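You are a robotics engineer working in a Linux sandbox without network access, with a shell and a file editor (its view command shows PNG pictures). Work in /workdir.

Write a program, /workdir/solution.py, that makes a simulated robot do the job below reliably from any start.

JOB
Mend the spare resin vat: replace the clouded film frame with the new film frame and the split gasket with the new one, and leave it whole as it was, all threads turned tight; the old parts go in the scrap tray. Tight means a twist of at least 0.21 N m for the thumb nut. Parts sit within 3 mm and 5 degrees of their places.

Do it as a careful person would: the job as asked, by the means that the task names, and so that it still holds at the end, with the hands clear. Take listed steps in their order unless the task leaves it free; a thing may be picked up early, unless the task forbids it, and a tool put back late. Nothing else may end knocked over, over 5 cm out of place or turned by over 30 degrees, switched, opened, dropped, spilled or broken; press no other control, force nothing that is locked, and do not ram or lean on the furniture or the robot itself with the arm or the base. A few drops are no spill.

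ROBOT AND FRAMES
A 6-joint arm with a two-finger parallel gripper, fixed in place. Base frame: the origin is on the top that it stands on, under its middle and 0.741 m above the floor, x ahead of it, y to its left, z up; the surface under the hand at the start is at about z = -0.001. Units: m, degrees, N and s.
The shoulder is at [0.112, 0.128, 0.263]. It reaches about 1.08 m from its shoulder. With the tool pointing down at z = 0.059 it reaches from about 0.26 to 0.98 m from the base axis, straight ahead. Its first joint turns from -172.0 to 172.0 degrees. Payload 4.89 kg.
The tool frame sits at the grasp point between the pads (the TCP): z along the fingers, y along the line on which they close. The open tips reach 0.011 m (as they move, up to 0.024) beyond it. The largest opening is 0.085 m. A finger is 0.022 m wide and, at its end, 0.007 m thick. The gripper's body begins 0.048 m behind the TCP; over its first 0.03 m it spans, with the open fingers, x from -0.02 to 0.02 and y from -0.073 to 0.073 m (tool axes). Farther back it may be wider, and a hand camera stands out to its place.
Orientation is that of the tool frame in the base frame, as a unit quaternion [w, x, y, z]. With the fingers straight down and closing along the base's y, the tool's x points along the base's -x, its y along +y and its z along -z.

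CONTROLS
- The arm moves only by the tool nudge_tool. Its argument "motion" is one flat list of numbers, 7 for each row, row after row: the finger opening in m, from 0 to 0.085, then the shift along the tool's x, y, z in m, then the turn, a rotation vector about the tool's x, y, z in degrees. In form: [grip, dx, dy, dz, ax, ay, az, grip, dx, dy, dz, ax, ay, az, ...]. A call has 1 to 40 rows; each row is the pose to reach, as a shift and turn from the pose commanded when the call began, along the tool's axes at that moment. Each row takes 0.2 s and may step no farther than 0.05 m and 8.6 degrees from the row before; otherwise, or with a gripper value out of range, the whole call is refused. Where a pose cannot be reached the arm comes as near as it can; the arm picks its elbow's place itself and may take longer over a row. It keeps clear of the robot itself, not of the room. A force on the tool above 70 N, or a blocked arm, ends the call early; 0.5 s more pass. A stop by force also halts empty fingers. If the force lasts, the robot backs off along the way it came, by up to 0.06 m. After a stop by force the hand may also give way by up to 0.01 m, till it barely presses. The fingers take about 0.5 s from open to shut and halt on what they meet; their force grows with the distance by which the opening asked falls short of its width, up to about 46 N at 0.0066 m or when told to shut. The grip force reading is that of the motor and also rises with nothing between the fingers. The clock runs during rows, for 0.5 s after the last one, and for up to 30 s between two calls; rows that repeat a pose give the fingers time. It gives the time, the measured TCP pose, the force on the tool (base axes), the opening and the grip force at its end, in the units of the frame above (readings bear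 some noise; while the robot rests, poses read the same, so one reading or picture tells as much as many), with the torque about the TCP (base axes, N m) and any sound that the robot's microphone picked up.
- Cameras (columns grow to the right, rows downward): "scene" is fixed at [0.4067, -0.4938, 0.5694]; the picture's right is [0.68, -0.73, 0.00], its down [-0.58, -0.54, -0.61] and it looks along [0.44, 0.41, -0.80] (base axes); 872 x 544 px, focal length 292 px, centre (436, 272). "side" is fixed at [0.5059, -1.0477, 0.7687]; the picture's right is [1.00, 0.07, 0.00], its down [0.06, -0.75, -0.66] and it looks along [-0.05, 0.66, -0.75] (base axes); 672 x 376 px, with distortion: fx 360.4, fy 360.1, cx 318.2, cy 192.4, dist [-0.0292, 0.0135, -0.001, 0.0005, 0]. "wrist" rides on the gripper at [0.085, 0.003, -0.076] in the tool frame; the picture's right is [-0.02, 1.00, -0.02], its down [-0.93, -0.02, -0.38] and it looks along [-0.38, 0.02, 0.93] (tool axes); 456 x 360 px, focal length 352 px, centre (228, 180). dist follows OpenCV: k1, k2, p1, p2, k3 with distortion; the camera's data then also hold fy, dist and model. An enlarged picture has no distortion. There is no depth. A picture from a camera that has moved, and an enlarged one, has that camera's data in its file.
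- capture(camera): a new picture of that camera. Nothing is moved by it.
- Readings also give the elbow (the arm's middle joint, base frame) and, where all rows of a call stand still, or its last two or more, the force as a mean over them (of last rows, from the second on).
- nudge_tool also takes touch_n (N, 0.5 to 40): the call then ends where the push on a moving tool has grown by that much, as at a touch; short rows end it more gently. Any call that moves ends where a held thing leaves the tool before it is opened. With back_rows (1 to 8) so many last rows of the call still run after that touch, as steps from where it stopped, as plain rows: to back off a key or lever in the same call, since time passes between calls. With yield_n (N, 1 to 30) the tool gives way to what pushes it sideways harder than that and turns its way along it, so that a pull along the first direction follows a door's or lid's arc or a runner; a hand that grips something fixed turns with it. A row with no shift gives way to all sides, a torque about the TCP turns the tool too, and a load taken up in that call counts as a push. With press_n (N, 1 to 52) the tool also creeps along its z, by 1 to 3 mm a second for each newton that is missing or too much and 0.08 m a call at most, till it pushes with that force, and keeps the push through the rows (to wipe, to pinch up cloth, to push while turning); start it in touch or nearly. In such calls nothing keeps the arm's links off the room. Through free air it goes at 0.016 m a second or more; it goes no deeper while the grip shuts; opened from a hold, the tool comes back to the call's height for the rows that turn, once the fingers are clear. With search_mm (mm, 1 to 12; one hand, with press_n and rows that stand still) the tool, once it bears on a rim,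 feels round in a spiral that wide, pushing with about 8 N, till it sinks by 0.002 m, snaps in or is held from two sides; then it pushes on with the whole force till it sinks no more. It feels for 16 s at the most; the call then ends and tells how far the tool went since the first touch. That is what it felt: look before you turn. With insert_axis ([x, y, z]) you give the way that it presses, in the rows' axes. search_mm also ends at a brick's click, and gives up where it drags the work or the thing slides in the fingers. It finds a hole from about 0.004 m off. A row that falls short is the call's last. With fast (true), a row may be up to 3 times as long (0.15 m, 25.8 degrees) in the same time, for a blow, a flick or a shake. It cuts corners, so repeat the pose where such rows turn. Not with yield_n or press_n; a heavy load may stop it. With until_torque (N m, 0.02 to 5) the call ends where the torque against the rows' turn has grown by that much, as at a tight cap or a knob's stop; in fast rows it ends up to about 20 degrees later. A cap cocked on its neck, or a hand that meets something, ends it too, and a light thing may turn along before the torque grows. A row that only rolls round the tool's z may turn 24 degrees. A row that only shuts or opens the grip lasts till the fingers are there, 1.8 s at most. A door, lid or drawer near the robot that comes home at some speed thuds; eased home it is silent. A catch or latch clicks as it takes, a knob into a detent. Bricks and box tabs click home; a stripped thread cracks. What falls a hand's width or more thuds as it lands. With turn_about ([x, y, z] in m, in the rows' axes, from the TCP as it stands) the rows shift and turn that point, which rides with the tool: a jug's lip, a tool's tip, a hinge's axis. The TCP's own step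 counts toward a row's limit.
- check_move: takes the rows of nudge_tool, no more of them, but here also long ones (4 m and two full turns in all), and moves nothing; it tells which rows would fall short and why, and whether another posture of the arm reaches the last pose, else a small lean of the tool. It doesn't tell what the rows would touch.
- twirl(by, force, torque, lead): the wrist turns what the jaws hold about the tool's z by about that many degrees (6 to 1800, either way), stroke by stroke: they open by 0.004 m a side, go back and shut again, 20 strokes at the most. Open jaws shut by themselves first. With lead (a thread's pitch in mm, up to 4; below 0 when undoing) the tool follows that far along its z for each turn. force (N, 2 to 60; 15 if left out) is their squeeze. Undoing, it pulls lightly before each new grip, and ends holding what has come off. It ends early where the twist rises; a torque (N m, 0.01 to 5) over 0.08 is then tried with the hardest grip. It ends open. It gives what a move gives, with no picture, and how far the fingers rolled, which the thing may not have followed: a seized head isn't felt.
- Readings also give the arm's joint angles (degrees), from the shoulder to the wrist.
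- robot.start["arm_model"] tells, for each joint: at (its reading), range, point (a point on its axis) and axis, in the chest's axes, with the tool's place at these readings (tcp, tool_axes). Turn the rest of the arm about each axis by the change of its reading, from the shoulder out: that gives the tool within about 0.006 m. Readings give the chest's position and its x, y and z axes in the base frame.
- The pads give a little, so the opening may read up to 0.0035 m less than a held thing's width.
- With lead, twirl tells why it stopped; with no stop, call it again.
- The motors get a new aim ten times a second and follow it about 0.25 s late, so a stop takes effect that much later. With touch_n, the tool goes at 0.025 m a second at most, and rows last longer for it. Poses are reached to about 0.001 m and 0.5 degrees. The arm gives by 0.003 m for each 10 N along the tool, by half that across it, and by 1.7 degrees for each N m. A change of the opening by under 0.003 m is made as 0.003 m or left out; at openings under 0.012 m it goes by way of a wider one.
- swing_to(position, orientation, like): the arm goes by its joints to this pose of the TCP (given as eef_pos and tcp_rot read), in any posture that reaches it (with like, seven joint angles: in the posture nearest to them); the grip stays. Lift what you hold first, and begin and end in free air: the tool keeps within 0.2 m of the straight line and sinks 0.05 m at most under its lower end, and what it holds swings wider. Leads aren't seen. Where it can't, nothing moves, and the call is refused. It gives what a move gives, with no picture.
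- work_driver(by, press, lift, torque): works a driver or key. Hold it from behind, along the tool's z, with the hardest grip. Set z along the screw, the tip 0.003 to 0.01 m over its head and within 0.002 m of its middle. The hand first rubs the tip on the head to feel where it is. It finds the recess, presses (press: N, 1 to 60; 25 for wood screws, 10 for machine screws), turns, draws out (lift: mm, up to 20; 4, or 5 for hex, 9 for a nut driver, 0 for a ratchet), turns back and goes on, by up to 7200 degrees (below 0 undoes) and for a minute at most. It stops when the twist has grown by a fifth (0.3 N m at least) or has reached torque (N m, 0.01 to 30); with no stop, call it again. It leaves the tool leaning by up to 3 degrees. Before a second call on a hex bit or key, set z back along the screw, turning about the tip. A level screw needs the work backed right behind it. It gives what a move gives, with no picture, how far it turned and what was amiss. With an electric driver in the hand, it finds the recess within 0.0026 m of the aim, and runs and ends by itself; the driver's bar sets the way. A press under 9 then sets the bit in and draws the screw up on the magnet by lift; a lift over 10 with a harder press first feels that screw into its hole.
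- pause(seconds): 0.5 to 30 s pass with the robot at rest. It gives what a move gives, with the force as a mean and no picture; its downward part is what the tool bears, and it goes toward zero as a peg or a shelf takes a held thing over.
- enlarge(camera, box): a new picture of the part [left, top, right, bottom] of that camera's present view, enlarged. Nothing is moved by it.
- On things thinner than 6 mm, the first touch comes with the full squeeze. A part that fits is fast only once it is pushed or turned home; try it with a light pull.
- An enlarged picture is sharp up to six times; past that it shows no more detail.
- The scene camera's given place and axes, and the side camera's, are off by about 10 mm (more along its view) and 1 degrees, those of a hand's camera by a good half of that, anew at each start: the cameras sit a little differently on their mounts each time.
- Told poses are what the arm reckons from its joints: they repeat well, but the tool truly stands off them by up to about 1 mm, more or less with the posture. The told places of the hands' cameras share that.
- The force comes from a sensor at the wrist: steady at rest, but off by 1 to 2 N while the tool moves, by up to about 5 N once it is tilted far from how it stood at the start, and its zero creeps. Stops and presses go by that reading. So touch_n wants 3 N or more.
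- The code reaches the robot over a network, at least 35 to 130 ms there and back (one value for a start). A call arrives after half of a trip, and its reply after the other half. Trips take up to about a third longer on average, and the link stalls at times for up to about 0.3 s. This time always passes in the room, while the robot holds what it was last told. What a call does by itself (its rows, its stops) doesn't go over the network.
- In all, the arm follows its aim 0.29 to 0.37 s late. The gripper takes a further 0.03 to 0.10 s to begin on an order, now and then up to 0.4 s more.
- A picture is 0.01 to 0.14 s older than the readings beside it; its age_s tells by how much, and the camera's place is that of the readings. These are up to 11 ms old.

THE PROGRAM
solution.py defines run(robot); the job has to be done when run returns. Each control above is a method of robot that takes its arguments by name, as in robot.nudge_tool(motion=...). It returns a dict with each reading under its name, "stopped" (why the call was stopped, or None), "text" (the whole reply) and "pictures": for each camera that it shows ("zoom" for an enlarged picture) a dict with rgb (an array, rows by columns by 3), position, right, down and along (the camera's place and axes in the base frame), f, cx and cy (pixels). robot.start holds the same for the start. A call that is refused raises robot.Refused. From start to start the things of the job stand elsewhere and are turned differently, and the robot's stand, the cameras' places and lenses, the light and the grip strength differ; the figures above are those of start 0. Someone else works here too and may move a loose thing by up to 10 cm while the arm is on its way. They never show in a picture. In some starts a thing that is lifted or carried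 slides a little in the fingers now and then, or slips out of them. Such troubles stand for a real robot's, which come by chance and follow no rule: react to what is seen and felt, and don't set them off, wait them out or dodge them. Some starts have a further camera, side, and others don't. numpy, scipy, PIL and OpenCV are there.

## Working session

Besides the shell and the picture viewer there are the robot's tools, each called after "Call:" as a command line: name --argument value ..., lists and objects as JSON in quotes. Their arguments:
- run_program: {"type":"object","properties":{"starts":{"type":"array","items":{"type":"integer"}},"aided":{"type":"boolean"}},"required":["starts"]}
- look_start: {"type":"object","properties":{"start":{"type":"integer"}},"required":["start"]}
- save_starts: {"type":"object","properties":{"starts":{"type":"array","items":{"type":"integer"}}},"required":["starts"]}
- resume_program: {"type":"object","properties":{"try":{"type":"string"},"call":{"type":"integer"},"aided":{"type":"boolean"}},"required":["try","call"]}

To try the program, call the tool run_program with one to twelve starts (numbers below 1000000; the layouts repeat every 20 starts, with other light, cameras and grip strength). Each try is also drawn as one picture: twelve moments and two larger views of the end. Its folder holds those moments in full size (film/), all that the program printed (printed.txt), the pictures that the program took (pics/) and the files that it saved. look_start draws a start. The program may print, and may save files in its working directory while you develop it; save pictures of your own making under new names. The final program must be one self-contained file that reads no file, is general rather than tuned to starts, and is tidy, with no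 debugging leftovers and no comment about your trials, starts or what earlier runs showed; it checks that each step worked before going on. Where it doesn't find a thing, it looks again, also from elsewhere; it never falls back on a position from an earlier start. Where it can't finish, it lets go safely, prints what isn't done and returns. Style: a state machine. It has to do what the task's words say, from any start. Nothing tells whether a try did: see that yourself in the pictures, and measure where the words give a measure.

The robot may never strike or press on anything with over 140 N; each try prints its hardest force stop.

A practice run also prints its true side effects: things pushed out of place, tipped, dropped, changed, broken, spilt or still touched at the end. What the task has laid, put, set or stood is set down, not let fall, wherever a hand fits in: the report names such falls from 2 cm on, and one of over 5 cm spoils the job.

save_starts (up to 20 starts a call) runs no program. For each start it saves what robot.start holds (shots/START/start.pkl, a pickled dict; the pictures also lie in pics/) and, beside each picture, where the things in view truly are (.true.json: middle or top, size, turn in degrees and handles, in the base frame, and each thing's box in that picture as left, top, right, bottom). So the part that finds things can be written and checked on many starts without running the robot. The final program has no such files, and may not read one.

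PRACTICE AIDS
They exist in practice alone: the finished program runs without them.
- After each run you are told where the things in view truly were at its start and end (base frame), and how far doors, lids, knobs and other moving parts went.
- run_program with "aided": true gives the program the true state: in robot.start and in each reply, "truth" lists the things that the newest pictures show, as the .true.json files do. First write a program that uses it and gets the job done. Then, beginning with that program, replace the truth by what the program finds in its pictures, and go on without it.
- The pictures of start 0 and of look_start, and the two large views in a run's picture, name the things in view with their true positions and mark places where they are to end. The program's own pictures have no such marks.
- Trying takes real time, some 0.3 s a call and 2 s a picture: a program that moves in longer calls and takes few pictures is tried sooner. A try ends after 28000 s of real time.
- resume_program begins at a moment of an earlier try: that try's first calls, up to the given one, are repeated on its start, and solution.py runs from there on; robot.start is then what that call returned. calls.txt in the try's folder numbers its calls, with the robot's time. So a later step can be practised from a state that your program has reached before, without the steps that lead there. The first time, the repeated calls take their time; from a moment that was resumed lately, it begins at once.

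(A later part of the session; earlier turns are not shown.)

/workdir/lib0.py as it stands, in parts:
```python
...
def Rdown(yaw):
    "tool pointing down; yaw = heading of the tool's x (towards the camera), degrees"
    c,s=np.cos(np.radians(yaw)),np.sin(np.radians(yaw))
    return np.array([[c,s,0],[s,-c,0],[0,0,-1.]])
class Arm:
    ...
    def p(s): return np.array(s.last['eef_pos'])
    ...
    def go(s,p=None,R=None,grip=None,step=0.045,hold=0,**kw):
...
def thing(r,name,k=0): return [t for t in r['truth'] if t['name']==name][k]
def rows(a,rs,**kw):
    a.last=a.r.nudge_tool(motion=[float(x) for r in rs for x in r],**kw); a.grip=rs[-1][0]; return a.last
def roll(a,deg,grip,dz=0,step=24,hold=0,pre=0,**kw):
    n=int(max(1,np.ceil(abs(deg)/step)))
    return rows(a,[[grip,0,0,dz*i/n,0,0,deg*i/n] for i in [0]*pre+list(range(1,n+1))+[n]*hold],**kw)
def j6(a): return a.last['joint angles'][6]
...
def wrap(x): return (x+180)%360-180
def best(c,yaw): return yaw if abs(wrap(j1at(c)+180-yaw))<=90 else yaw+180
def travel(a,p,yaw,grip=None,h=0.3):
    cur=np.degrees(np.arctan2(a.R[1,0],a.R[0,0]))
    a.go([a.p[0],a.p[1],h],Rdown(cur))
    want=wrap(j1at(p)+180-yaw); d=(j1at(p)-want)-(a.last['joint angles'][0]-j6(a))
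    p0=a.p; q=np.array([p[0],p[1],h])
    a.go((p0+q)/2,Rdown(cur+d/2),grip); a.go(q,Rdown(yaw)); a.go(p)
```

Call:
resume_program --try "013_start10" --call 244 --aided true

```text
start 10: the program ran to its end; ended at 524 s after 56 calls; force stops 0; side effects: none; picture: runs/014_start10/film.png
truly, at the start (base frame, m): vat carrier middle [0.589, 0.155, 0.028], turned 39.0 degrees; new film frame middle [0.348, 0.106, 0.008], turned 25.0 degrees; new gasket middle [0.285, 0.242, 0.008], turned 25.0 degrees; vat body middle [0.589, 0.155, 0.03], turned 39.0 degrees; dust cover middle [0.589, 0.155, 0.054], turned 39.0 degrees; thumb nut middle [0.52, 0.099, 0.056], turned 39.0 degrees; thumb nut middle [0.659, 0.211, 0.056], turned -10.0 degrees; clouded film frame middle [0.589, 0.155, 0.019], turned 39.0 degrees; split gasket middle [0.589, 0.155, 0.022], turned 39.0 degrees; scrap tray top [0.841, 0.317, 0.002], turned 11.0 degrees
truly, at the end (base frame, m): vat carrier middle [0.588, 0.156, 0.028], turned 39.0 degrees; new film frame middle [0.588, 0.157, 0.019], turned 39.0 degrees; new gasket middle [0.587, 0.156, 0.022], turned 39.0 degrees; vat body middle [0.587, 0.155, 0.03], turned 38.0 degrees; dust cover middle [0.501, 0.341, 0.011], turned 39.0 degrees; thumb nut middle [0.518, 0.1, 0.056], turned -157.0 degrees; thumb nut middle [0.631, 0.39, 0.007], turned 60.0 degrees; clouded film frame middle [0.856, 0.243, 0.033], turned 12.0 degrees; split gasket middle [0.816, 0.236, 0.025], turned 11.0 degrees; scrap tray top [0.841, 0.318, 0.002], turned 11.0 degrees; scrap tray middle [0.841, 0.318, 0.012], turned 11.0 degrees
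e is now the measured one
   TRUTH [('vat carrier', [0.588, 0.156, 0.028], 39.0, 0), ('thumb nut', [0.519, 0.1, 0.056], -135.0, 0), ('thumb nut', [0.631, 0.39, 0.007], 60.0, 0)]
0 -98.5 [3.84, 0.84, 1.0] [-0.03, -0.42, 0.15] 0.0259 None []
   TRUTH [('thumb nut', [0.518, 0.1, 0.056], -138.0, 0), ('thumb nut', [0.631, 0.39, 0.007], 60.0, 0)]
1 -95.8 [4.34, 0.81, 1.21] [0.01, 0.11, 0.14] 0.0259 None []
   TRUTH [('thumb nut', [0.518, 0.1, 0.056], -140.0, 0), ('thumb nut', [0.631, 0.39, 0.007], 60.0, 0)]
2 -92.8 [0.52, 0.12, 0.9] [-0.06, -0.38, 0.19] 0.0259 None []
   TRUTH [('thumb nut', [0.518, 0.1, 0.056], -143.0, 0), ('thumb nut', [0.631, 0.39, 0.007], 60.0, 0)]
3 -89.9 [-0.04, -0.32, 0.94] [-0.02, -0.32, 0.18] 0.0259 None []
   TRUTH [('thumb nut', [0.518, 0.1, 0.056], -146.0, 0), ('thumb nut', [0.631, 0.39, 0.007], 60.0, 0)]
4 -86.8 [-0.13, -0.2, 1.14] [-0.07, -0.16, 0.33] 0.0259 None []
   TRUTH [('thumb nut', [0.518, 0.1, 0.056], -148.0, 0), ('thumb nut', [0.631, 0.39, 0.007], 60.0, 0)]
5 -83.9 [-0.12, -0.08, 1.06] [-0.07, 0.15, 0.38] 0.0259 None []
   TRUTH [('thumb nut', [0.518, 0.1, 0.056], -151.0, 0), ('thumb nut', [0.631, 0.39, 0.007], 60.0, 0)]
6 -81.1 [0.2, -0.29, 0.97] [0.04, -0.18, 0.25] 0.0259 None []
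   TRUTH [('thumb nut', [0.518, 0.1, 0.056], -153.0, 0), ('thumb nut', [0.631, 0.39, 0.007], 60.0, 0)]
7 -77.9 [0.08, -0.13, 0.57] [-0.01, -0.28, 0.24] 0.0259 None []
   TRUTH [('thumb nut', [0.518, 0.1, 0.056], -156.0, 0), ('thumb nut', [0.631, 0.39, 0.007], 60.0, 0)]
8 -75.0 [-0.02, 0.09, 0.56] [0.05, 0.32, 0.26] 0.0259 None []
   TRUTH [('thumb nut', [0.518, 0.1, 0.056], -156.0, 0), ('thumb nut', [0.631, 0.39, 0.007], 60.0, 0)]
9 -71.7 [-0.66, 0.5, 0.83] [-0.09, -0.13, 0.25] 0.0259 None []
   TRUTH [('thumb nut', [0.518, 0.1, 0.056], -157.0, 0), ('thumb nut', [0.631, 0.39, 0.007], 60.0, 0)]
10 -68.9 [-0.25, 0.06, 0.79] [0.08, 0.27, 0.19] 0.0259 None []
   TRUTH [('thumb nut', [0.518, 0.1, 0.056], -157.0, 0), ('thumb nut', [0.631, 0.39, 0.007], 60.0, 0)]
11 -65.9 [-0.16, 0.2, 0.47] [-0.05, -0.1, 0.2] 0.0259 None []
   TRUTH [('thumb nut', [0.518, 0.1, 0.056], -157.0, 0), ('thumb nut', [0.631, 0.39, 0.007], 60.0, 0)]
12 -62.6 [0.01, 0.07, 0.74] [0.07, 0.14, 0.14] 0.0256 None []
   TRUTH [('thumb nut', [0.518, 0.1, 0.056], -157.0, 0), ('thumb nut', [0.631, 0.39, 0.007], 60.0, 0)]
13 -59.4 [-0.21, -0.03, 0.59] [0.06, 0.14, 0.09] 0.0252 None []
   TRUTH [('thumb nut', [0.518, 0.1, 0.056], -157.0, 0), ('thumb nut', [0.631, 0.39, 0.007], 60.0, 0)]
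```

```bash
cd /workdir && head -9 runs/014_start10/printed.txt | cut -c1-330; cat runs/014_start10/calls.txt | tail -58 | head -28 | tr '\n' ';'; grep -h turned runs/007_start10/printed.txt | cut -c1-200 | head
```

```text
0 168.2 [0.92, 2.33, 0.64] [-0.05, 0.03, 0.03] [0.5204, 0.0992, 0.0837] 0.0259 None
1 168.2 [0.12, 0.46, 0.39] [-0.06, -0.01, 0.01] [0.52, 0.0994, 0.0833] 0.0241 None
2 168.2 [-0.42, 1.78, 0.7] [-0.01, -0.01, 0.0] [0.5199, 0.0997, 0.0823] 0.0259 None
3 168.2 [-0.88, 2.41, 0.69] [-0.08, 0.03, 0.03] [0.5197, 0.0994, 0.0813] 0.0241 None
4 168.5 [-0.98, 2.75, 0.86] [-0.06, 0.02, 0.02] [0.5199, 0.0997, 0.0803] 0.0259 None
5 168.2 [-0.35, 2.74, 0.59] [-0.01, -0.01, 0.04] [0.52, 0.0995, 0.0791] 0.0241 None
6 168.0 [-0.61, 1.99, 0.56] [-0.02, -0.04, 0.0] [0.52, 0.0995, 0.0781] 0.0259 None
7 -26.0 None [-0.19, -0.13, -0.21] [0.5179, 0.0991, 0.0776] 0.0241 stopped in row 8: the torque grew by the amount asked; the commanded pose is now the measured one
   TRUTH [('vat carrier', [0.588, 0.156, 0.028], 39.0, 0), ('thumb nut', [0.519, 0.1, 0.056], -135.0, 0), ('thumb nut', [0.631, 0.39, 0.007], 60.0, 0)]
243 425.2 s nudge_tool;244 428.4 s nudge_tool;245 429.4 s nudge_tool;246 433.7 s nudge_tool;247 437.8 s nudge_tool;248 439.0 s nudge_tool;249 443.1 s nudge_tool;250 447.2 s nudge_tool;251 448.4 s nudge_tool;252 452.9 s nudge_tool;253 457.1 s nudge_tool;254 458.2 s nudge_tool;255 462.4 s nudge_tool;256 466.5 s nudge_tool;257 467.6 s nudge_tool;258 471.8 s nudge_tool;259 475.9 s nudge_tool;260 477.1 s nudge_tool;261 481.2 s nudge_tool;262 485.3 s nudge_tool;263 486.5 s nudge_tool;264 490.6 s nudge_tool;265 494.7 s nudge_tool;266 495.9 s nudge_tool;267 498.0 s nudge_tool;268 498.1 s capture;269 500.0 s nudge_tool;270 501.2 s nudge_tool;0 turned -168.4 [-0.27, -2.72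, 0.46] 138.1 [0.6588, 0.2103, 0.0782] F [-0.2, -2.7, 0.4] T [0.13, 0.15, -0.03] w 0.0245 43.7 None
1 turned -168.3 [0.76, -2.73, 0.53] 148.8 [0.6587, 0.2108, 0.0791] F [0.9, -2.9, 0.4] T [-0.03, 0.06, -0.03] w 0.0259 43.8 None
2 turned -168.4 [1.08, -2.67, 0.8] 159.4 [0.6595, 0.2107, 0.08] F [0.7, -3.9, 1.5] T [0.01, 0.05, -0.02] w 0.0245 43.3 None
3 turned -168.2 [0.44, 0.58, 0.29] 170.1 [0.6588, 0.211, 0.0808] F [0.3, 0.3, 0.2] T [-0.02, 0.03, -0.01] w 0.0259 43.9 None
4 turned -168.2 [0.58, 0.03, 0.78] 180.8 [0.6593, 0.2111, 0.0816] F [0.5, 1.0, 0.9] T [0.02, -0.01, 0.01] w 0.0241 43.6 None
5 turned -168.0 [-0.13, 0.86, 0.58] 191.4 [0.6589, 0.2111, 0.0826] F [0.0, 1.3, 0.7] T [-0.06, 0.0, 0.01] w 0.0259 44.0 None
6 turned -168.1 [-0.09, -0.18, 0.25] 201.7 [0.659, 0.211, 0.0837] F [0.0, 0.1, 0.3] T [-0.02, -0.01, 0.0] w 0.0245 44.4 None
```

```bash
cd /workdir && cat lib0.py > solution.py && cat >> solution.py <<'EOF'
def yawnut(robot): return [t['yaw'] for t in robot.capture(camera='wrist')['truth'] if t['name']=='thumb nut'][0]
def run(robot):
    a=Arm(robot); a.grip=0
    print([robot.pause(seconds=0.5)['wrist_torque'][2] for _ in range(6)])
    roll(a,-100-j6(a),0.036,pre=1)
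    print(yawnut(robot))
    a.last=robot.twirl(by=120,force=46,torque=0.3,lead=1)
    print(a.last['text'][-420:],yawnut(robot))
    roll(a,-100-j6(a),0.036,pre=1)
    rows(a,[[0.0,0,0,0,0,0,0]])
    for k in range(22):
        roll(a,4,0.0,hold=2)
        extra={k:v for k,v in a.last.items() if k not in robot.start and k!='mean force'}
        print(j6(a),a.last['width'],[a.last['wrist_torque'][2]]+[robot.pause(seconds=0.5)['wrist_torque'][2] for _ in range(2)],yawnut(robot),extra or '')
    rows(a,[[0.036,0,0,0,0,0,0]])
    a.go(a.p+Z*0.05)
EOF
```

```text
(no output)
```

Call:
resume_program --try "014_start10" --call 267 --aided true

```text
start 10: the program ran to its end; ended at 605 s after 102 calls; force stops 0; side effects: none; picture: runs/015_start10/film.png
truly, at the start (base frame, m): vat carrier middle [0.589, 0.155, 0.028], turned 39.0 degrees; new film frame middle [0.348, 0.106, 0.008], turned 25.0 degrees; new gasket middle [0.285, 0.242, 0.008], turned 25.0 degrees; vat body middle [0.589, 0.155, 0.03], turned 39.0 degrees; dust cover middle [0.589, 0.155, 0.054], turned 39.0 degrees; thumb nut middle [0.52, 0.099, 0.056], turned 39.0 degrees; thumb nut middle [0.659, 0.211, 0.056], turned -10.0 degrees; clouded film frame middle [0.589, 0.155, 0.019], turned 39.0 degrees; split gasket middle [0.589, 0.155, 0.022], turned 39.0 degrees; scrap tray top [0.841, 0.317, 0.002], turned 11.0 degrees
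truly, at the end (base frame, m): vat carrier middle [0.587, 0.155, 0.028], turned 38.0 degrees; new film frame middle [0.587, 0.156, 0.019], turned 38.0 degrees; new gasket middle [0.587, 0.155, 0.022], turned 38.0 degrees; vat body middle [0.587, 0.155, 0.03], turned 38.0 degrees; dust cover middle [0.501, 0.341, 0.011], turned 39.0 degrees; thumb nut middle [0.518, 0.1, 0.056], turned 129.0 degrees; thumb nut middle [0.631, 0.39, 0.007], turned 60.0 degrees; clouded film frame middle [0.856, 0.243, 0.033], turned 12.0 degrees; split gasket middle [0.816, 0.236, 0.025], turned 11.0 degrees; scrap tray top [0.841, 0.318, 0.002], turned 11.0 degrees; scrap tray middle [0.841, 0.318, 0.012], turned 11.0 degrees
[0.1, -0.03, -0.12, -0.07, 0.12, 0.12]
-135.0
3, 0.0]
contact_force: [0.0, 0.0, 0.3]
mean force: [0.04, 0.03, 0.19]
wrist_torque: [-0.02, 0.02, 0.0]
width: 0.0392
grip_force: 0.0
joint angles: [-4.3, 21.2, 0.0, 128.8, 149.9, 90.2, -90.1]
elbow: [0.2138, -0.0049, 0.659]
chest position: [0.0002, -0.0001, 0.263]
chest axes: [[1.0, 0.0, 0.0], [0.0, 1.0, 0.0], [0.0, 0.0, 1.0]]
fingers rolled: 0.0
strokes: 2
stopped: the twist at the wrist rose to the torque asked for -152.0
-96.4 0.0241 [0.33, 0.17, 0.11] -155.0 
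-92.6 0.0245 [0.43, 0.13, 0.17] -158.0 
-88.8 0.0245 [0.48, 0.22, 0.21] -162.0 
-84.6 0.0245 [0.36, 0.2, 0.13] -166.0 
-80.7 0.0245 [0.38, 0.26, 0.18] -169.0 
-76.5 0.0245 [0.4, 0.24, 0.2] -173.0 
-72.4 0.0245 [0.5, 0.19, 0.23] -177.0 
-68.5 0.0248 [0.41, 0.21, 0.15] 180.0 
-64.2 0.0248 [0.38, 0.17, 0.19] 177.0 
-60.4 0.0248 [0.28, 0.25, 0.14] 172.0 
-56.4 0.0245 [0.39, 0.25, 0.2] 167.0 
-52.5 0.0245 [0.33, 0.28, 0.22] 163.0 
-48.3 0.0245 [0.3, 0.17, 0.2] 158.0 
-44.2 0.0245 [0.2, 0.14, 0.16] 154.0 
-40.4 0.0245 [0.16, 0.15, 0.16] 150.0 
-36.2 0.0245 [0.21, 0.29, 0.13] 146.0 
-32.4 0.0245 [0.33, 0.31, 0.29] 143.0 
-28.3 0.0245 [0.38, 0.36, 0.25] 139.0 
-24.5 0.0245 [0.29, 0.28, 0.32] 135.0 
-20.4 0.0245 [0.33, 0.24, 0.23] 131.0 
-17.0 0.0248 [0.64, 0.42, 0.33] 130.0 
-12.7 0.0252 [0.56, 0.34, 0.33] 129.0
```

```bash
cd /workdir && python3 - <<'EOF'
import json,glob
for n in list(range(16))+[36,17,18,19,20,21,23]:
    T={}
    for f in glob.glob(f'shots/{n}/pics/*.true.json'):
        for t in json.load(open(f))['things']: T[(t['name'],tuple(t.get('centre',[0])))]=t
    c=[t for t in T.values() if t['name']=='vat carrier'][0]; b=[t for t in T.values() if t['name']=='vat body'][0]
    print(n,[((t['yaw']-c['yaw']+180)%360-180,round(t['centre'][2]-b['centre'][2],3)) for t in T.values() if t['name']=='thumb nut'],c['tilt'],round(b['centre'][2]-c['centre'][2],3),c['size'][0])
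EOF
tail -4 runs/015_start10/calls.txt
cat lib0.py > solution.py && cat >> solution.py <<'EOF'
def yawnut(robot): return [t['yaw'] for t in robot.capture(camera='wrist')['truth'] if t['name'] in ('thumb nut','vat carrier')][:2]
def run(robot):
    a=Arm(robot); a.grip=0
    for k in range(8):
        roll(a,15,0.0,step=5)
        extra={k:v for k,v in a.last.items() if k not in robot.start and k!='mean force'}
        print(j6(a),a.last['width'],a.last['wrist_torque'][2],yawnut(robot),extra or '')
    print('undo')
    rows(a,[[0.036,0,0,0,0,0,0]]);rows(a,[[0.0,0,0,0,0,0,0]])
    for k in range(22):
        roll(a,-3 if k<6 else -10,0.0,step=3)
        print(j6(a),a.last['width'],a.last['wrist_torque'][2],yawnut(robot))
    rows(a,[[0.036,0,0,0,0,0,0]])
    a.go(a.p+Z*0.05)
EOF
```

```text
0 [(0.0, 0.025), (-172.0, 0.025)] 1 0.002 0.203
1 [(0.0, 0.025), (16.0, 0.025)] 0 0.003 0.208
2 [(0.0, 0.027), (156.0, 0.025)] 1 0.002 0.209
3 [(157.0, 0.028), (-39.0, 0.027)] 0 0.002 0.216
4 [(-98.0, 0.025), (81.0, 0.026)] 0 0.003 0.21
5 [(-34.0, 0.027), (0.0, 0.024)] 1 0.002 0.206
6 [(0.0, 0.025), (132.0, 0.025)] 0 0.002 0.21
7 [(-157.0, 0.023), (4.0, 0.027)] 4 0.004 0.205
8 [(160.0, 0.026), (0.0, 0.024)] 1 0.002 0.205
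9 [(146.0, 0.025), (-79.0, 0.025)] 0 0.002 0.205
10 [(0.0, 0.026), (-49.0, 0.026)] 0 0.002 0.211
11 [(63.0, 0.023), (0.0, 0.029)] 3 0.004 0.218
12 [(-36.0, 0.027), (-123.0, 0.026)] 5 0.003 0.214
13 [(-11.0, 0.026), (36.0, 0.026)] 0 0.002 0.21
14 [(0.0, 0.025), (-165.0, 0.026)] 0 0.002 0.208
15 [(-70.0, 0.035), (88.0, 0.019)] 4 0.004 0.226
36 [(-21.0, 0.028), (0.0, 0.027)] 0 0.003 0.225
17 [(-85.0, 0.028), (-75.0, 0.028)] 0 0.003 0.22
18 [(0.0, 0.024), (0.0, 0.024)] 0 0.003 0.205
19 [(72.0, 0.027), (-73.0, 0.027)] 0 0.002 0.215
20 [(0.0, 0.025), (-172.0, 0.025)] 1 0.002 0.203
21 [(0.0, 0.025), (16.0, 0.025)] 0 0.003 0.208
23 [(157.0, 0.028), (-39.0, 0.027)] 0 0.002 0.216
366 602.4 s pause
367 602.5 s capture
368 603.6 s nudge_tool
369 604.8 s nudge_tool
```

Call:
resume_program --try "015_start10" --call 367 --aided true

```text
start 10: the program ran to its end; ended at 653 s after 64 calls; force stops 0; side effects: none; picture: runs/016_start10/film.png
truly, at the start (base frame, m): vat carrier middle [0.589, 0.155, 0.028], turned 39.0 degrees; new film frame middle [0.348, 0.106, 0.008], turned 25.0 degrees; new gasket middle [0.285, 0.242, 0.008], turned 25.0 degrees; vat body middle [0.589, 0.155, 0.03], turned 39.0 degrees; dust cover middle [0.589, 0.155, 0.054], turned 39.0 degrees; thumb nut middle [0.52, 0.099, 0.056], turned 39.0 degrees; thumb nut middle [0.659, 0.211, 0.056], turned -10.0 degrees; clouded film frame middle [0.589, 0.155, 0.019], turned 39.0 degrees; split gasket middle [0.589, 0.155, 0.022], turned 39.0 degrees; scrap tray top [0.841, 0.317, 0.002], turned 11.0 degrees
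truly, at the end (base frame, m): vat carrier middle [0.588, 0.155, 0.028], turned 39.0 degrees; new film frame middle [0.587, 0.155, 0.019], turned 39.0 degrees; new gasket middle [0.587, 0.155, 0.022], turned 39.0 degrees; vat body middle [0.587, 0.154, 0.03], turned 39.0 degrees; dust cover middle [0.501, 0.341, 0.011], turned 39.0 degrees; thumb nut middle [0.518, 0.099, 0.056], turned 143.0 degrees; thumb nut middle [0.631, 0.39, 0.007], turned 60.0 degrees; clouded film frame middle [0.856, 0.243, 0.033], turned 12.0 degrees; split gasket middle [0.816, 0.236, 0.025], turned 11.0 degrees; scrap tray top [0.841, 0.318, 0.002], turned 11.0 degrees; scrap tray middle [0.841, 0.318, 0.012], turned 11.0 degrees
2.7 0.0259 0.37 [38.0, 129.0] {"joints allow a turn about the tool's z of": [170.0, -170.0]}
18.2 0.0248 0.03 [38.0, 129.0] {"joints allow a turn about the tool's z of": [150.0, -190.0]}
32.0 0.0252 0.63 [38.0, 128.0] {"joints allow a turn about the tool's z of": [140.0, -200.0]}
47.5 0.0259 0.28 [38.0, 128.0] {"joints allow a turn about the tool's z of": [120.0, -220.0]}
63.0 0.0252 0.07 [38.0, 128.0] {"joints allow a turn about the tool's z of": [110.0, -230.0]}
76.9 0.0248 0.69 [38.0, 127.0] {"joints allow a turn about the tool's z of": [90.0, -250.0]}
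92.5 0.0259 0.44 [38.0, 126.0] {"joints allow a turn about the tool's z of": [80.0, -260.0]}
107.9 0.0252 0.13 [38.0, 126.0] {"joints allow a turn about the tool's z of": [60.0, -280.0]}
undo
106.2 0.0256 -0.59 [38.0, 127.0]
102.9 0.0256 -0.35 [39.0, 128.0]
99.8 0.0256 -0.4 [39.0, 128.0]
96.8 0.0259 -0.39 [39.0, 129.0]
93.8 0.0259 -0.41 [39.0, 130.0]
90.9 0.0259 -0.28 [39.0, 130.0]
80.2 0.0256 -0.14 [39.0, 131.0]
70.1 0.0245 -0.03 [39.0, 131.0]
61.3 0.0248 -0.6 [39.0, 132.0]
50.8 0.0256 -0.4 [39.0, 133.0]
40.4 0.0259 -0.28 [39.0, 134.0]
30.0 0.0256 0.12 [39.0, 134.0]
20.5 0.0245 -0.12 [39.0, 135.0]
11.2 0.0248 -0.49 [39.0, 136.0]
0.8 0.0256 -0.37 [39.0, 137.0]
-9.4 0.0259 -0.28 [39.0, 138.0]
-19.5 0.0256 -0.1 [39.0, 139.0]
-29.8 0.0245 -0.13 [39.0, 139.0]
-38.8 0.0248 -0.65 [39.0, 140.0]
-49.2 0.0259 -0.4 [39.0, 142.0]
-59.4 0.0259 -0.24 [39.0, 143.0]
-69.8 0.0256 -0.08 [39.0, 143.0]
```

```bash
cd /workdir
cat lib0.py > solution.py && cat >> solution.py <<'EOF'
def run(robot):
    a=Arm(robot)
    T=robot.start['truth']; c=[t for t in T if t['name']=='vat carrier'][0]
    log=open('log.txt','w')
    for t in [t for t in T if t['name']=='thumb nut']:
        g=np.array(t['centre']); off=wrap(t['yaw']-c['yaw'])
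        def yawnut():
            r=robot.capture(camera='wrist')['truth']
            return wrap(min([x for x in r if x['name']=='thumb nut'],key=lambda x:np.linalg.norm(x['centre']-g))['yaw']-thing({'truth':r},'vat body')['yaw'])
        travel(a,g+Z*0.06,best(g,t['yaw']),0.036)
        sg=-1 if off==0 else 1
        roll(a,-sg*165-j6(a),0.036)
        a.go(g+Z*0.021,step=0.005,touch_n=5); a.go(grip=0)
        print('nut',off,file=log)
        if sg>0 and off%360>120:
            roll(a,off%360-120,0); roll(a,-165-j6(a),0.036,pre=1); a.go(grip=0)
        for k in range(36):
            roll(a,sg*5,0.0,step=3)
            print(k,a.last['width'],a.last['wrist_torque'][2],yawnut(),end=' | ',file=log)
        print(file=log)
        a.go(grip=0.036); a.go(a.p+Z*0.05)
    log.close()
EOF
```

```text
(no output)
```

Call:
run_program --starts '[10,14]' --aided true

```text
start 10: the program ran to its end; ended at 126 s after 165 calls; force stops 0; side effects: none; picture: runs/017_start10/film.png
truly, at the start (base frame, m): vat carrier middle [0.589, 0.155, 0.028], turned 39.0 degrees; new film frame middle [0.348, 0.106, 0.008], turned 25.0 degrees; new gasket middle [0.285, 0.242, 0.008], turned 25.0 degrees; vat body middle [0.589, 0.155, 0.03], turned 39.0 degrees; dust cover middle [0.589, 0.155, 0.054], turned 39.0 degrees; thumb nut middle [0.52, 0.099, 0.056], turned 39.0 degrees; thumb nut middle [0.659, 0.211, 0.056], turned -10.0 degrees; clouded film frame middle [0.589, 0.155, 0.019], turned 39.0 degrees; split gasket middle [0.589, 0.155, 0.022], turned 39.0 degrees; scrap tray top [0.841, 0.317, 0.002], turned 11.0 degrees
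truly, at the end (base frame, m): vat carrier middle [0.589, 0.155, 0.028], turned 39.0 degrees; new film frame middle [0.348, 0.106, 0.008], turned 25.0 degrees; new gasket middle [0.285, 0.242, 0.008], turned 25.0 degrees; vat body middle [0.589, 0.155, 0.03], turned 39.0 degrees; dust cover middle [0.59, 0.156, 0.054], turned 39.0 degrees; thumb nut middle [0.519, 0.099, 0.056], turned -147.0 degrees; thumb nut middle [0.659, 0.211, 0.056], turned -28.0 degrees; clouded film frame middle [0.589, 0.155, 0.019], turned 39.0 degrees; split gasket middle [0.589, 0.155, 0.022], turned 39.0 degrees; scrap tray top [0.841, 0.317, 0.002], turned 11.0 degrees; scrap tray middle [0.841, 0.317, 0.012], turned 11.0 degrees; leaflet middle [0.52, 0.593, 0.135], turned 15.0 degrees

start 14: the program ran to its end; ended at 126 s after 165 calls; force stops 0; side effects: none; picture: runs/017_start14/film.png
truly, at the start (base frame, m): vat carrier middle [0.63, 0.144, 0.027], turned 168.0 degrees; new film frame middle [0.918, 0.033, 0.008], turned 170.0 degrees; new gasket middle [0.891, -0.115, 0.008], turned 170.0 degrees; vat body middle [0.63, 0.144, 0.029], turned 168.0 degrees; dust cover middle [0.63, 0.144, 0.053], turned 168.0 degrees; thumb nut middle [0.716, 0.126, 0.054], turned 168.0 degrees; thumb nut middle [0.544, 0.161, 0.055], turned 3.0 degrees; clouded film frame middle [0.63, 0.144, 0.018], turned 168.0 degrees; split gasket middle [0.63, 0.144, 0.021], turned 168.0 degrees; scrap tray top [0.311, 0.107, 0.002], turned 168.0 degrees; leaflet middle [0.606, -0.259, 0.139], turned 168.0 degrees
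truly, at the end (base frame, m): vat carrier middle [0.63, 0.144, 0.027], turned 168.0 degrees; new film frame middle [0.918, 0.033, 0.008], turned 170.0 degrees; new gasket middle [0.904, -0.103, 0.008], turned 167.0 degrees; vat body middle [0.63, 0.144, 0.029], turned 168.0 degrees; dust cover middle [0.629, 0.144, 0.053], turned 168.0 degrees; thumb nut middle [0.716, 0.126, 0.055], turned -10.0 degrees; thumb nut middle [0.544, 0.162, 0.054], turned 104.0 degrees; clouded film frame middle [0.63, 0.144, 0.018], turned 168.0 degrees; split gasket middle [0.63, 0.144, 0.021], turned 168.0 degrees; scrap tray top [0.311, 0.107, 0.002], turned 168.0 degrees; scrap tray middle [0.311, 0.107, 0.013], turned 168.0 degrees; leaflet middle [0.672, -0.188, 0.139], turned 157.0 degrees
```

```bash
cd /workdir && cat runs/017_*/log.txt
```

```text
nut 0.0
0 0.0245 -0.12 0.0 | 1 0.0245 0.05 5.0 | 2 0.0241 -0.07 10.0 | 3 0.0241 -0.01 15.0 | 4 0.0241 -0.02 19.0 | 5 0.0241 -0.03 24.0 | 6 0.0241 -0.03 29.0 | 7 0.0241 -0.05 34.0 | 8 0.0241 0.0 39.0 | 9 0.0241 -0.02 44.0 | 10 0.0241 -0.03 49.0 | 11 0.0241 -0.02 54.0 | 12 0.0241 -0.03 59.0 | 13 0.0241 -0.03 64.0 | 14 0.0241 -0.02 69.0 | 15 0.0241 -0.02 74.0 | 16 0.0241 -0.03 79.0 | 17 0.0241 -0.02 84.0 | 18 0.0241 -0.03 89.0 | 19 0.0241 -0.02 94.0 | 20 0.0241 -0.03 99.0 | 21 0.0241 -0.01 104.0 | 22 0.0241 -0.03 109.0 | 23 0.0241 -0.02 114.0 | 24 0.0241 -0.02 119.0 | 25 0.0241 -0.02 124.0 | 26 0.0241 -0.03 129.0 | 27 0.0241 -0.02 134.0 | 28 0.0241 -0.02 139.0 | 29 0.0241 -0.02 144.0 | 30 0.0241 -0.01 149.0 | 31 0.0241 -0.02 154.0 | 32 0.0241 -0.02 159.0 | 33 0.0241 -0.02 164.0 | 34 0.0241 -0.03 169.0 | 35 0.0241 -0.03 174.0 | 
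nut -49.0
0 0.0252 0.01 114.0 | 1 0.0252 0.02 109.0 | 2 0.0252 0.04 104.0 | 3 0.0252 0.03 99.0 | 4 0.0252 0.04 93.0 | 5 0.0252 0.03 88.0 | 6 0.0252 0.02 83.0 | 7 0.0248 0.03 78.0 | 8 0.0248 0.03 72.0 | 9 0.0248 0.03 67.0 | 10 0.0248 0.04 62.0 | 11 0.0248 0.03 57.0 | 12 0.0248 0.03 52.0 | 13 0.0248 0.04 46.0 | 14 0.0245 0.03 39.0 | 15 0.0245 0.03 34.0 | 16 0.0245 0.04 29.0 | 17 0.0245 0.04 24.0 | 18 0.0245 0.04 19.0 | 19 0.0245 0.09 13.0 | 20 0.0245 0.05 8.0 | 21 0.0245 0.01 3.0 | 22 0.0245 0.03 -2.0 | 23 0.0245 0.04 -7.0 | 24 0.0245 0.1 -13.0 | 25 0.0245 0.21 -18.0 | 26 0.0245 0.15 -23.0 | 27 0.0245 0.16 -27.0 | 28 0.0245 0.23 -32.0 | 29 0.0245 0.23 -37.0 | 30 0.0245 0.27 -42.0 | 31 0.0245 0.24 -47.0 | 32 0.0245 0.33 -52.0 | 33 0.0245 0.23 -56.0 | 34 0.0245 0.2 -61.0 | 35 0.0245 0.25 -66.0 | 
nut 0.0
0 0.024 -0.1 6.0 | 1 0.024 -0.11 11.0 | 2 0.024 -0.02 16.0 | 3 0.024 -0.03 21.0 | 4 0.024 -0.06 27.0 | 5 0.024 -0.03 31.0 | 6 0.024 0.0 36.0 | 7 0.024 -0.02 41.0 | 8 0.024 -0.01 47.0 | 9 0.024 0.0 52.0 | 10 0.024 -0.03 57.0 | 11 0.024 -0.02 61.0 | 12 0.024 -0.03 67.0 | 13 0.024 -0.01 72.0 | 14 0.024 -0.03 77.0 | 15 0.024 -0.01 82.0 | 16 0.024 -0.03 87.0 | 17 0.024 -0.04 92.0 | 18 0.024 -0.01 97.0 | 19 0.024 -0.03 102.0 | 20 0.024 -0.05 107.0 | 21 0.024 -0.03 112.0 | 22 0.024 -0.02 117.0 | 23 0.024 -0.02 122.0 | 24 0.024 -0.03 127.0 | 25 0.024 0.0 132.0 | 26 0.024 -0.02 137.0 | 27 0.024 -0.03 142.0 | 28 0.024 -0.03 147.0 | 29 0.024 -0.03 152.0 | 30 0.024 -0.04 157.0 | 31 0.024 -0.02 162.0 | 32 0.024 -0.02 167.0 | 33 0.024 -0.04 172.0 | 34 0.024 -0.03 177.0 | 35 0.024 -0.04 -178.0 | 
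nut -165.0
0 0.0247 0.04 115.0 | 1 0.0247 0.02 110.0 | 2 0.0247 0.04 105.0 | 3 0.0247 0.02 100.0 | 4 0.0247 0.03 95.0 | 5 0.0247 0.02 90.0 | 6 0.0247 0.02 85.0 | 7 0.0247 0.02 80.0 | 8 0.0247 0.02 75.0 | 9 0.0247 0.04 70.0 | 10 0.0247 0.06 65.0 | 11 0.0247 0.03 60.0 | 12 0.0247 0.04 55.0 | 13 0.0247 0.03 50.0 | 14 0.0247 0.04 45.0 | 15 0.0247 0.04 39.0 | 16 0.0247 0.03 34.0 | 17 0.0245 0.05 29.0 | 18 0.0245 0.05 24.0 | 19 0.0245 0.09 19.0 | 20 0.0245 0.09 14.0 | 21 0.0245 0.11 8.0 | 22 0.0245 0.15 3.0 | 23 0.0245 0.14 -2.0 | 24 0.0245 0.16 -8.0 | 25 0.0245 0.1 -13.0 | 26 0.024 0.11 -19.0 | 27 0.024 0.17 -24.0 | 28 0.024 0.23 -29.0 | 29 0.024 0.26 -34.0 | 30 0.024 0.22 -39.0 | 31 0.024 0.22 -44.0 | 32 0.024 0.19 -49.0 | 33 0.024 0.21 -54.0 | 34 0.024 0.22 -59.0 | 35 0.024 0.31 -64.0 | 
```

```bash
cd /workdir
cat lib0.py > solution.py && cat >> solution.py <<'EOF'
def run(robot):
    a=Arm(robot)
    T={t['name']:t for t in robot.start['truth']}
    b=T['vat body']; s=b['size'][0]/0.203; c=np.array(b['centre']); cv=np.array(T['dust cover']['centre'])
    def st(tag):
        r=robot.capture(camera='side'); r2=robot.capture(camera='wrist'); D={t['name']:t for t in r['truth']+r2['truth']}
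        print(tag,a.last['width'],a.last['grip_force'],a.last['contact_force'],*[(D[n]['centre'],D[n]['tilt']) for n in('vat carrier','new film frame') if n in D],(a.last['stopped'] or '')[:30])
    yaw=best(c,b['yaw'])
    travel(a,cv+Z*0.07,yaw,0.035); a.go(cv+Z*0.025,step=0.005,touch_n=4); a.go(grip=0); a.go(a.p+Z*0.03,step=0.005); a.go(a.p+Z*0.05)
    g=np.array(T['scrap tray']['top']); a.go([g[0],g[1],a.p[2]]); a.go(g+Z*0.06); a.go(g+Z*0.02,step=0.004,touch_n=4); a.go(grip=0.04); a.go(a.p+Z*0.1)
    a.go([c[0],c[1],a.p[2]],grip=0.048)
    a.go(c+Z*(0.0165-0.022+0.021),step=0.005,touch_n=4)
    a.go(grip=0.085); st('in')
    for k in range(3):
        a.go(a.p+Z*0.008,step=0.002,hold=2); st(k)
    a.go(a.p-Z*0.024,step=0.002,touch_n=20); a.go(grip=0.048); a.go(a.p+Z*0.08)
EOF
```

```text
(no output)
```

Call:
run_program --starts '[15,3]' --aided true

```text
start 15: the program crashed; ended at 13 s after 8 calls; force stops 0; side effects: spare vat lid is still touched; picture: runs/018_start15/film.png
truly, at the start (base frame, m): vat carrier middle [0.359, -0.758, 0.037], turned 94.0 degrees; new film frame middle [0.3, -0.806, 0.008], turned 99.0 degrees; new gasket middle [0.152, -0.83, 0.008], turned 99.0 degrees; vat body middle [0.359, -0.759, 0.041], turned 94.0 degrees; dust cover middle [0.359, -0.757, 0.066], turned 94.0 degrees; thumb nut middle [0.366, -0.851, 0.076], turned 24.0 degrees; thumb nut middle [0.353, -0.661, 0.06], turned -178.0 degrees; clouded film frame middle [0.359, -0.76, 0.028], turned 94.0 degrees; split gasket middle [0.359, -0.759, 0.031], turned 94.0 degrees; scrap tray top [0.262, -0.444, 0.001], turned -56.0 degrees; scrap tray middle [0.262, -0.444, 0.012], turned -56.0 degrees
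truly, at the end (base frame, m): vat carrier middle [0.359, -0.758, 0.037], turned 94.0 degrees; new film frame middle [0.3, -0.806, 0.008], turned 99.0 degrees; new gasket middle [0.152, -0.83, 0.008], turned 99.0 degrees; vat body middle [0.359, -0.759, 0.041], turned 94.0 degrees; dust cover middle [0.36, -0.757, 0.146], turned 94.0 degrees; thumb nut middle [0.366, -0.851, 0.076], turned 24.0 degrees; thumb nut middle [0.353, -0.661, 0.06], turned -178.0 degrees; clouded film frame middle [0.359, -0.76, 0.028], turned 94.0 degrees; split gasket middle [0.359, -0.759, 0.031], turned 94.0 degrees; scrap tray top [0.262, -0.444, 0.001], turned -56.0 degrees; scrap tray middle [0.262, -0.444, 0.012], turned -56.0 degrees
Traceback (most recent call last):
  File "solution.py", line 78, in run
    g=np.array(T['scrap tray']['top']); a.go([g[0],g[1],a.p[2]]); a.go(g+Z*0.06); a.go(g+Z*0.02,step=0.004,touch_n=4); a.go(grip=0.04); a.go(a.p+Z*0.1)
               ~~~~~~~~~~~~~~~^^^^^^^
KeyError: 'top'

start 3: the program ran to its end; ended at 43 s after 30 calls; force stops 0; side effects: none; picture: runs/018_start3/film.png
truly, at the start (base frame, m): vat carrier middle [0.518, 0.028, 0.03], turned 10.0 degrees; new film frame middle [0.372, 0.051, 0.009], turned 3.0 degrees; new gasket middle [0.363, 0.201, 0.009], turned 3.0 degrees; vat body middle [0.518, 0.028, 0.032], turned 10.0 degrees; dust cover middle [0.518, 0.028, 0.056], turned 10.0 degrees; thumb nut middle [0.428, 0.013, 0.06], turned 167.0 degrees; thumb nut middle [0.608, 0.044, 0.059], turned -29.0 degrees; clouded film frame middle [0.518, 0.028, 0.02], turned 10.0 degrees; split gasket middle [0.518, 0.028, 0.023], turned 10.0 degrees; scrap tray top [0.879, 0.179, 0.002], turned 4.0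 degrees; leaflet middle [0.431, 0.396, 0.138], turned -2.0 degrees
truly, at the end (base frame, m): vat carrier middle [0.518, 0.028, 0.03], turned 10.0 degrees; new film frame middle [0.372, 0.051, 0.009], turned 3.0 degrees; new gasket middle [0.363, 0.201, 0.009], turned 3.0 degrees; vat body middle [0.518, 0.029, 0.032], turned 10.0 degrees; dust cover middle [0.88, 0.178, 0.015], turned 10.0 degrees; thumb nut middle [0.428, 0.013, 0.06], turned 167.0 degrees; thumb nut middle [0.608, 0.044, 0.059], turned -29.0 degrees; clouded film frame middle [0.518, 0.028, 0.02], turned 10.0 degrees; split gasket middle [0.518, 0.028, 0.023], turned 10.0 degrees; scrap tray top [0.879, 0.179, 0.002], turned 4.0 degrees; leaflet middle [0.431, 0.396, 0.138], turned -2.0 degrees; scrap tray middle [0.879, 0.179, 0.012], turned 4.0 degrees
in 0.0877 0.0 [0.0, 0.9, 3.0] ([0.518, 0.028, 0.03], 0) ([0.372, 0.051, 0.009], 0) 
0 0.0867 0.1 [0.0, -0.1, -4.3] ([0.518, 0.028, 0.03], 0) ([0.372, 0.051, 0.009], 0) 
1 0.0851 0.0 [0.3, 0.1, -0.2] ([0.518, 0.028, 0.03], 0) ([0.372, 0.051, 0.009], 0) 
2 0.0851 0.1 [0.3, 0.3, 0.5] ([0.518, 0.028, 0.03], 0) ([0.372, 0.051, 0.009], 0)
```

```bash
cd /workdir
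cat >> lib0.py <<'EOF'
def truths(r):
    T={}
    for t in r['truth']:
        if 'centre' in t or t['name'] not in T: T[t['name']]=t
    return T
def state(a,robot,tag,*names):
    D=truths(robot.capture(camera='side')); D.update(truths(robot.capture(camera='wrist')))
    print(tag,a.last['width'],a.last['contact_force'],*[(D[n]['centre'],D[n]['yaw'],D[n]['tilt']) for n in names if n in D],(a.last['stopped'] or '')[:30])
def zoom_at(robot,cam,pt,size):
    c=robot.start['pictures'][cam] if cam in robot.start.get('pictures',{}) else robot.capture(camera=cam)['pictures'][cam]
    d=np.array(pt)-c['position']; z=d@c['along']; x=c['cx']+c['f']*(d@c['right'])/z; y=c['cy']+c['f']*(d@c['down'])/z; h=c['f']*size/z/2
    H,W=c['rgb'].shape[:2]
    return robot.enlarge(camera=cam,box=[max(0,int(x-h)),max(0,int(y-h*.62)),min(W,int(x+h)),min(H,int(y+h*.62))])
EOF
cat lib0.py > solution.py && cat >> solution.py <<'EOF'
def run(robot):
    a=Arm(robot); T=truths(robot.start)
    name='new gasket' if T['new gasket']['tilt']==1 else 'new film frame'
    b=T['vat body']; s=b['size'][0]/0.203; c=np.array(b['centre']); cv=np.array(T['dust cover']['centre']); f=np.array(T[name]['centre'])
    near,far=sorted([np.array(t['centre']) for t in robot.start['truth'] if t['name']=='thumb nut'],key=lambda x:np.linalg.norm(x-f))
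    u=(far-near)*[1,1,0]; u/=np.linalg.norm(u)
    st=lambda tag: state(a,robot,tag,'vat carrier',name)
    yaw=best(c,b['yaw'])
    travel(a,cv+Z*0.07,yaw,0.035); a.go(cv+Z*0.025,step=0.005,touch_n=4); a.go(grip=0); a.go(a.p+Z*0.03,step=0.005); a.go(a.p+Z*0.05)
    g=c*[1,1,0]+u*(0.15*s+0.008); a.go([g[0],g[1],a.p[2]],Rdown(best(g,yaw+90))); a.go(g+Z*0.05); a.go(g+Z*0.02,step=0.004,touch_n=4); a.go(grip=0.03); a.go(a.p+Z*0.1)
    travel(a,far+Z*0.06,best(far,yaw),0.036,h=0.15); a.go(far+Z*0.019,step=0.005,touch_n=5); a.go(grip=0)
    a.go(a.p+Z*0.035,step=0.004,hold=2); st('up')
    a.go(a.p+u*0.068,step=0.006); a.go(a.p-Z*0.012,step=0.002,touch_n=9); a.go(grip=0.036); st('propped')
    travel(a,near+Z*0.07,best(near,yaw),0,h=0.15); a.go(near+Z*0.03,step=0.004,touch_n=4)
    zoom_at(robot,'scene',near-Z*0.04,0.4)
    for k in range(9):
        a.go(a.p-Z*(0.003+max(0,a.last['contact_force'][2])*0.0000),step=0.001,hold=1); st(k)
        if a.last['contact_force'][2]>52: break
    zoom_at(robot,'scene',near-Z*0.04,0.4)
    a.go(a.p+Z*0.08); st('end')
    zoom_at(robot,'scene',near-Z*0.04,0.4)
EOF
```

```text
(no output)
```

Call:
run_program --starts '[4,1]' --aided true

```text
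start 4: the program ran to its end; ended at 61 s after 65 calls; force stops 0; side effects: none; picture: runs/019_start4/film.png
truly, at the start (base frame, m): vat carrier middle [0.189, -0.613, 0.02], turned -34.0 degrees; new film frame middle [0.065, -0.463, 0.002], turned -66.0 degrees; new gasket middle [0.202, -0.402, 0.001], turned -66.0 degrees; vat body middle [0.189, -0.613, 0.023], turned -34.0 degrees; dust cover middle [0.19, -0.613, 0.046], turned -34.0 degrees; thumb nut middle [0.116, -0.564, 0.048], turned -132.0 degrees; thumb nut middle [0.263, -0.663, 0.049], turned 47.0 degrees; clouded film frame middle [0.189, -0.613, 0.011], turned -34.0 degrees; split gasket middle [0.189, -0.613, 0.014], turned -34.0 degrees; scrap tray top [0.2, -0.878, -0.006], turned -92.0 degrees; leaflet middle [0.543, -0.676, 0.122], turned -92.0 degrees
truly, at the end (base frame, m): vat carrier middle [0.248, -0.654, 0.045], turned -33.0 degrees; new film frame middle [0.123, -0.508, 0.01], turned -65.0 degrees; new gasket middle [0.202, -0.402, 0.001], turned -66.0 degrees; vat body middle [0.248, -0.654, 0.047], turned -33.0 degrees; dust cover middle [0.356, -0.695, 0.016], turned -98.0 degrees; thumb nut middle [0.171, -0.605, 0.064], turned -131.0 degrees; thumb nut middle [0.319, -0.7, 0.082], turned 46.0 degrees; clouded film frame middle [0.249, -0.654, 0.036], turned -33.0 degrees; split gasket middle [0.248, -0.654, 0.039], turned -33.0 degrees; scrap tray top [0.202, -0.886, -0.006], turned -94.0 degrees; scrap tray middle [0.202, -0.886, 0.006], turned -94.0 degrees; leaflet middle [0.543, -0.676, 0.122], turned -92.0 degrees
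up 0.0256 [1.0, 0.1, -12.7] ([0.192, -0.615, 0.046], -34.0, 6) ([0.07, -0.467, 0.01], -66.0, 5) 
propped 0.0364 [-0.5, 1.3, -0.9] ([0.248, -0.654, 0.045], -33.0, 6) ([0.123, -0.508, 0.01], -65.0, 5) 
0 0.0 [1.1, 1.0, 0.6] ([0.248, -0.654, 0.045], -33.0, 6) ([0.123, -0.508, 0.01], -65.0, 5) 
1 0.0 [1.0, 0.7, 0.0] ([0.248, -0.654, 0.045], -33.0, 6) ([0.123, -0.508, 0.01], -65.0, 5) 
2 0.0 [0.0, 1.1, -1.0] ([0.248, -0.654, 0.045], -33.0, 6) ([0.123, -0.508, 0.01], -65.0, 5) 
3 0.0 [0.5, 0.7, -0.4] ([0.248, -0.654, 0.045], -33.0, 6) ([0.123, -0.508, 0.01], -65.0, 5) 
4 0.0 [0.1, 0.7, -0.8] ([0.248, -0.654, 0.045], -33.0, 6) ([0.123, -0.508, 0.01], -65.0, 5) 
5 0.0 [0.4, 1.1, -0.5] ([0.248, -0.654, 0.045], -33.0, 6) ([0.123, -0.508, 0.01], -65.0, 5) 
6 0.0 [0.5, 0.6, 0.0] ([0.248, -0.654, 0.045], -33.0, 6) ([0.123, -0.508, 0.01], -65.0, 5) 
7 0.0 [0.9, 0.9, -0.1] ([0.248, -0.654, 0.045], -33.0, 6) ([0.123, -0.508, 0.01], -65.0, 5) 
8 0.0 [1.0, 1.5, -0.1] ([0.248, -0.654, 0.045], -33.0, 6) ([0.123, -0.508, 0.01], -65.0, 5) 
end 0.0 [-0.1, 1.2, -2.0] ([0.248, -0.654, 0.045], -33.0, 6) ([0.123, -0.508, 0.01], -65.0, 5)

start 1: the program ran to its end; ended at 68 s after 65 calls; force stops 0; side effects: none; picture: runs/019_start1/film.png
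truly, at the start (base frame, m): vat carrier middle [0.358, -0.32, 0.028], turned -46.0 degrees; new film frame middle [0.225, -0.281, 0.008], turned -34.0 degrees; new gasket middle [0.309, -0.157, 0.01], turned -34.0 degrees; vat body middle [0.358, -0.32, 0.031], turned -46.0 degrees; dust cover middle [0.358, -0.32, 0.054], turned -46.0 degrees; thumb nut middle [0.297, -0.258, 0.056], turned -46.0 degrees; thumb nut middle [0.42, -0.383, 0.056], turned -30.0 degrees; clouded film frame middle [0.358, -0.32, 0.019], turned -46.0 degrees; split gasket middle [0.358, -0.32, 0.022], turned -46.0 degrees; scrap tray top [0.697, -0.574, 0.002], turned -38.0 degrees; leaflet middle [0.66, -0.119, 0.136], turned -41.0 degrees
truly, at the end (base frame, m): vat carrier middle [0.408, -0.372, 0.044], turned -45.0 degrees; new film frame middle [0.226, -0.282, 0.008], turned -34.0 degrees; new gasket middle [0.359, -0.21, 0.015], turned -33.0 degrees; vat body middle [0.408, -0.372, 0.046], turned -45.0 degrees; dust cover middle [0.466, -0.432, 0.01], turned -136.0 degrees; thumb nut middle [0.344, -0.309, 0.064], turned -45.0 degrees; thumb nut middle [0.468, -0.433, 0.08], turned -24.0 degrees; clouded film frame middle [0.409, -0.372, 0.035], turned -45.0 degrees; split gasket middle [0.408, -0.372, 0.038], turned -45.0 degrees; scrap tray top [0.697, -0.574, 0.002], turned -38.0 degrees; leaflet middle [0.66, -0.119, 0.136], turned -41.0 degrees
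up 0.024 [-1.4, 1.8, -12.4] ([0.361, -0.324, 0.052], -45.0, 7) ([0.314, -0.162, 0.018], -34.0, 6) 
propped 0.036 [0.1, 0.5, 0.1] ([0.408, -0.372, 0.044], -45.0, 5) ([0.359, -0.21, 0.015], -33.0, 4) 
0 0.0 [0.0, 0.3, -0.2] ([0.408, -0.372, 0.044], -45.0, 5) ([0.359, -0.21, 0.015], -33.0, 4) 
1 0.0 [0.2, 0.1, 0.7] ([0.408, -0.372, 0.044], -45.0, 5) ([0.359, -0.21, 0.015], -33.0, 4) 
2 0.0 [0.2, 0.0, 0.5] ([0.408, -0.372, 0.044], -45.0, 5) ([0.359, -0.21, 0.015], -33.0, 4) 
3 0.0 [-0.3, 0.7, 0.2] ([0.408, -0.372, 0.044], -45.0, 5) ([0.359, -0.21, 0.015], -33.0, 4) 
4 0.0 [0.0, 0.3, 0.2] ([0.408, -0.372, 0.044], -45.0, 5) ([0.359, -0.21, 0.015], -33.0, 4) 
5 0.0 [-0.2, 0.3, 0.6] ([0.408, -0.372, 0.044], -45.0, 5) ([0.359, -0.21, 0.015], -33.0, 4) 
6 0.0 [0.0, 0.2, 0.3] ([0.408, -0.372, 0.044], -45.0, 5) ([0.359, -0.21, 0.015], -33.0, 4) 
7 0.0 [0.0, 0.5, 0.5] ([0.408, -0.372, 0.044], -45.0, 5) ([0.359, -0.21, 0.015], -33.0, 4) 
8 0.0 [-0.3, 0.7, 0.6] ([0.408, -0.372, 0.044], -45.0, 5) ([0.359, -0.21, 0.015], -33.0, 4) 
end 0.0 [-0.6, 0.3, -0.1] ([0.408, -0.372, 0.044], -45.0, 5) ([0.359, -0.21, 0.015], -33.0, 4)
```

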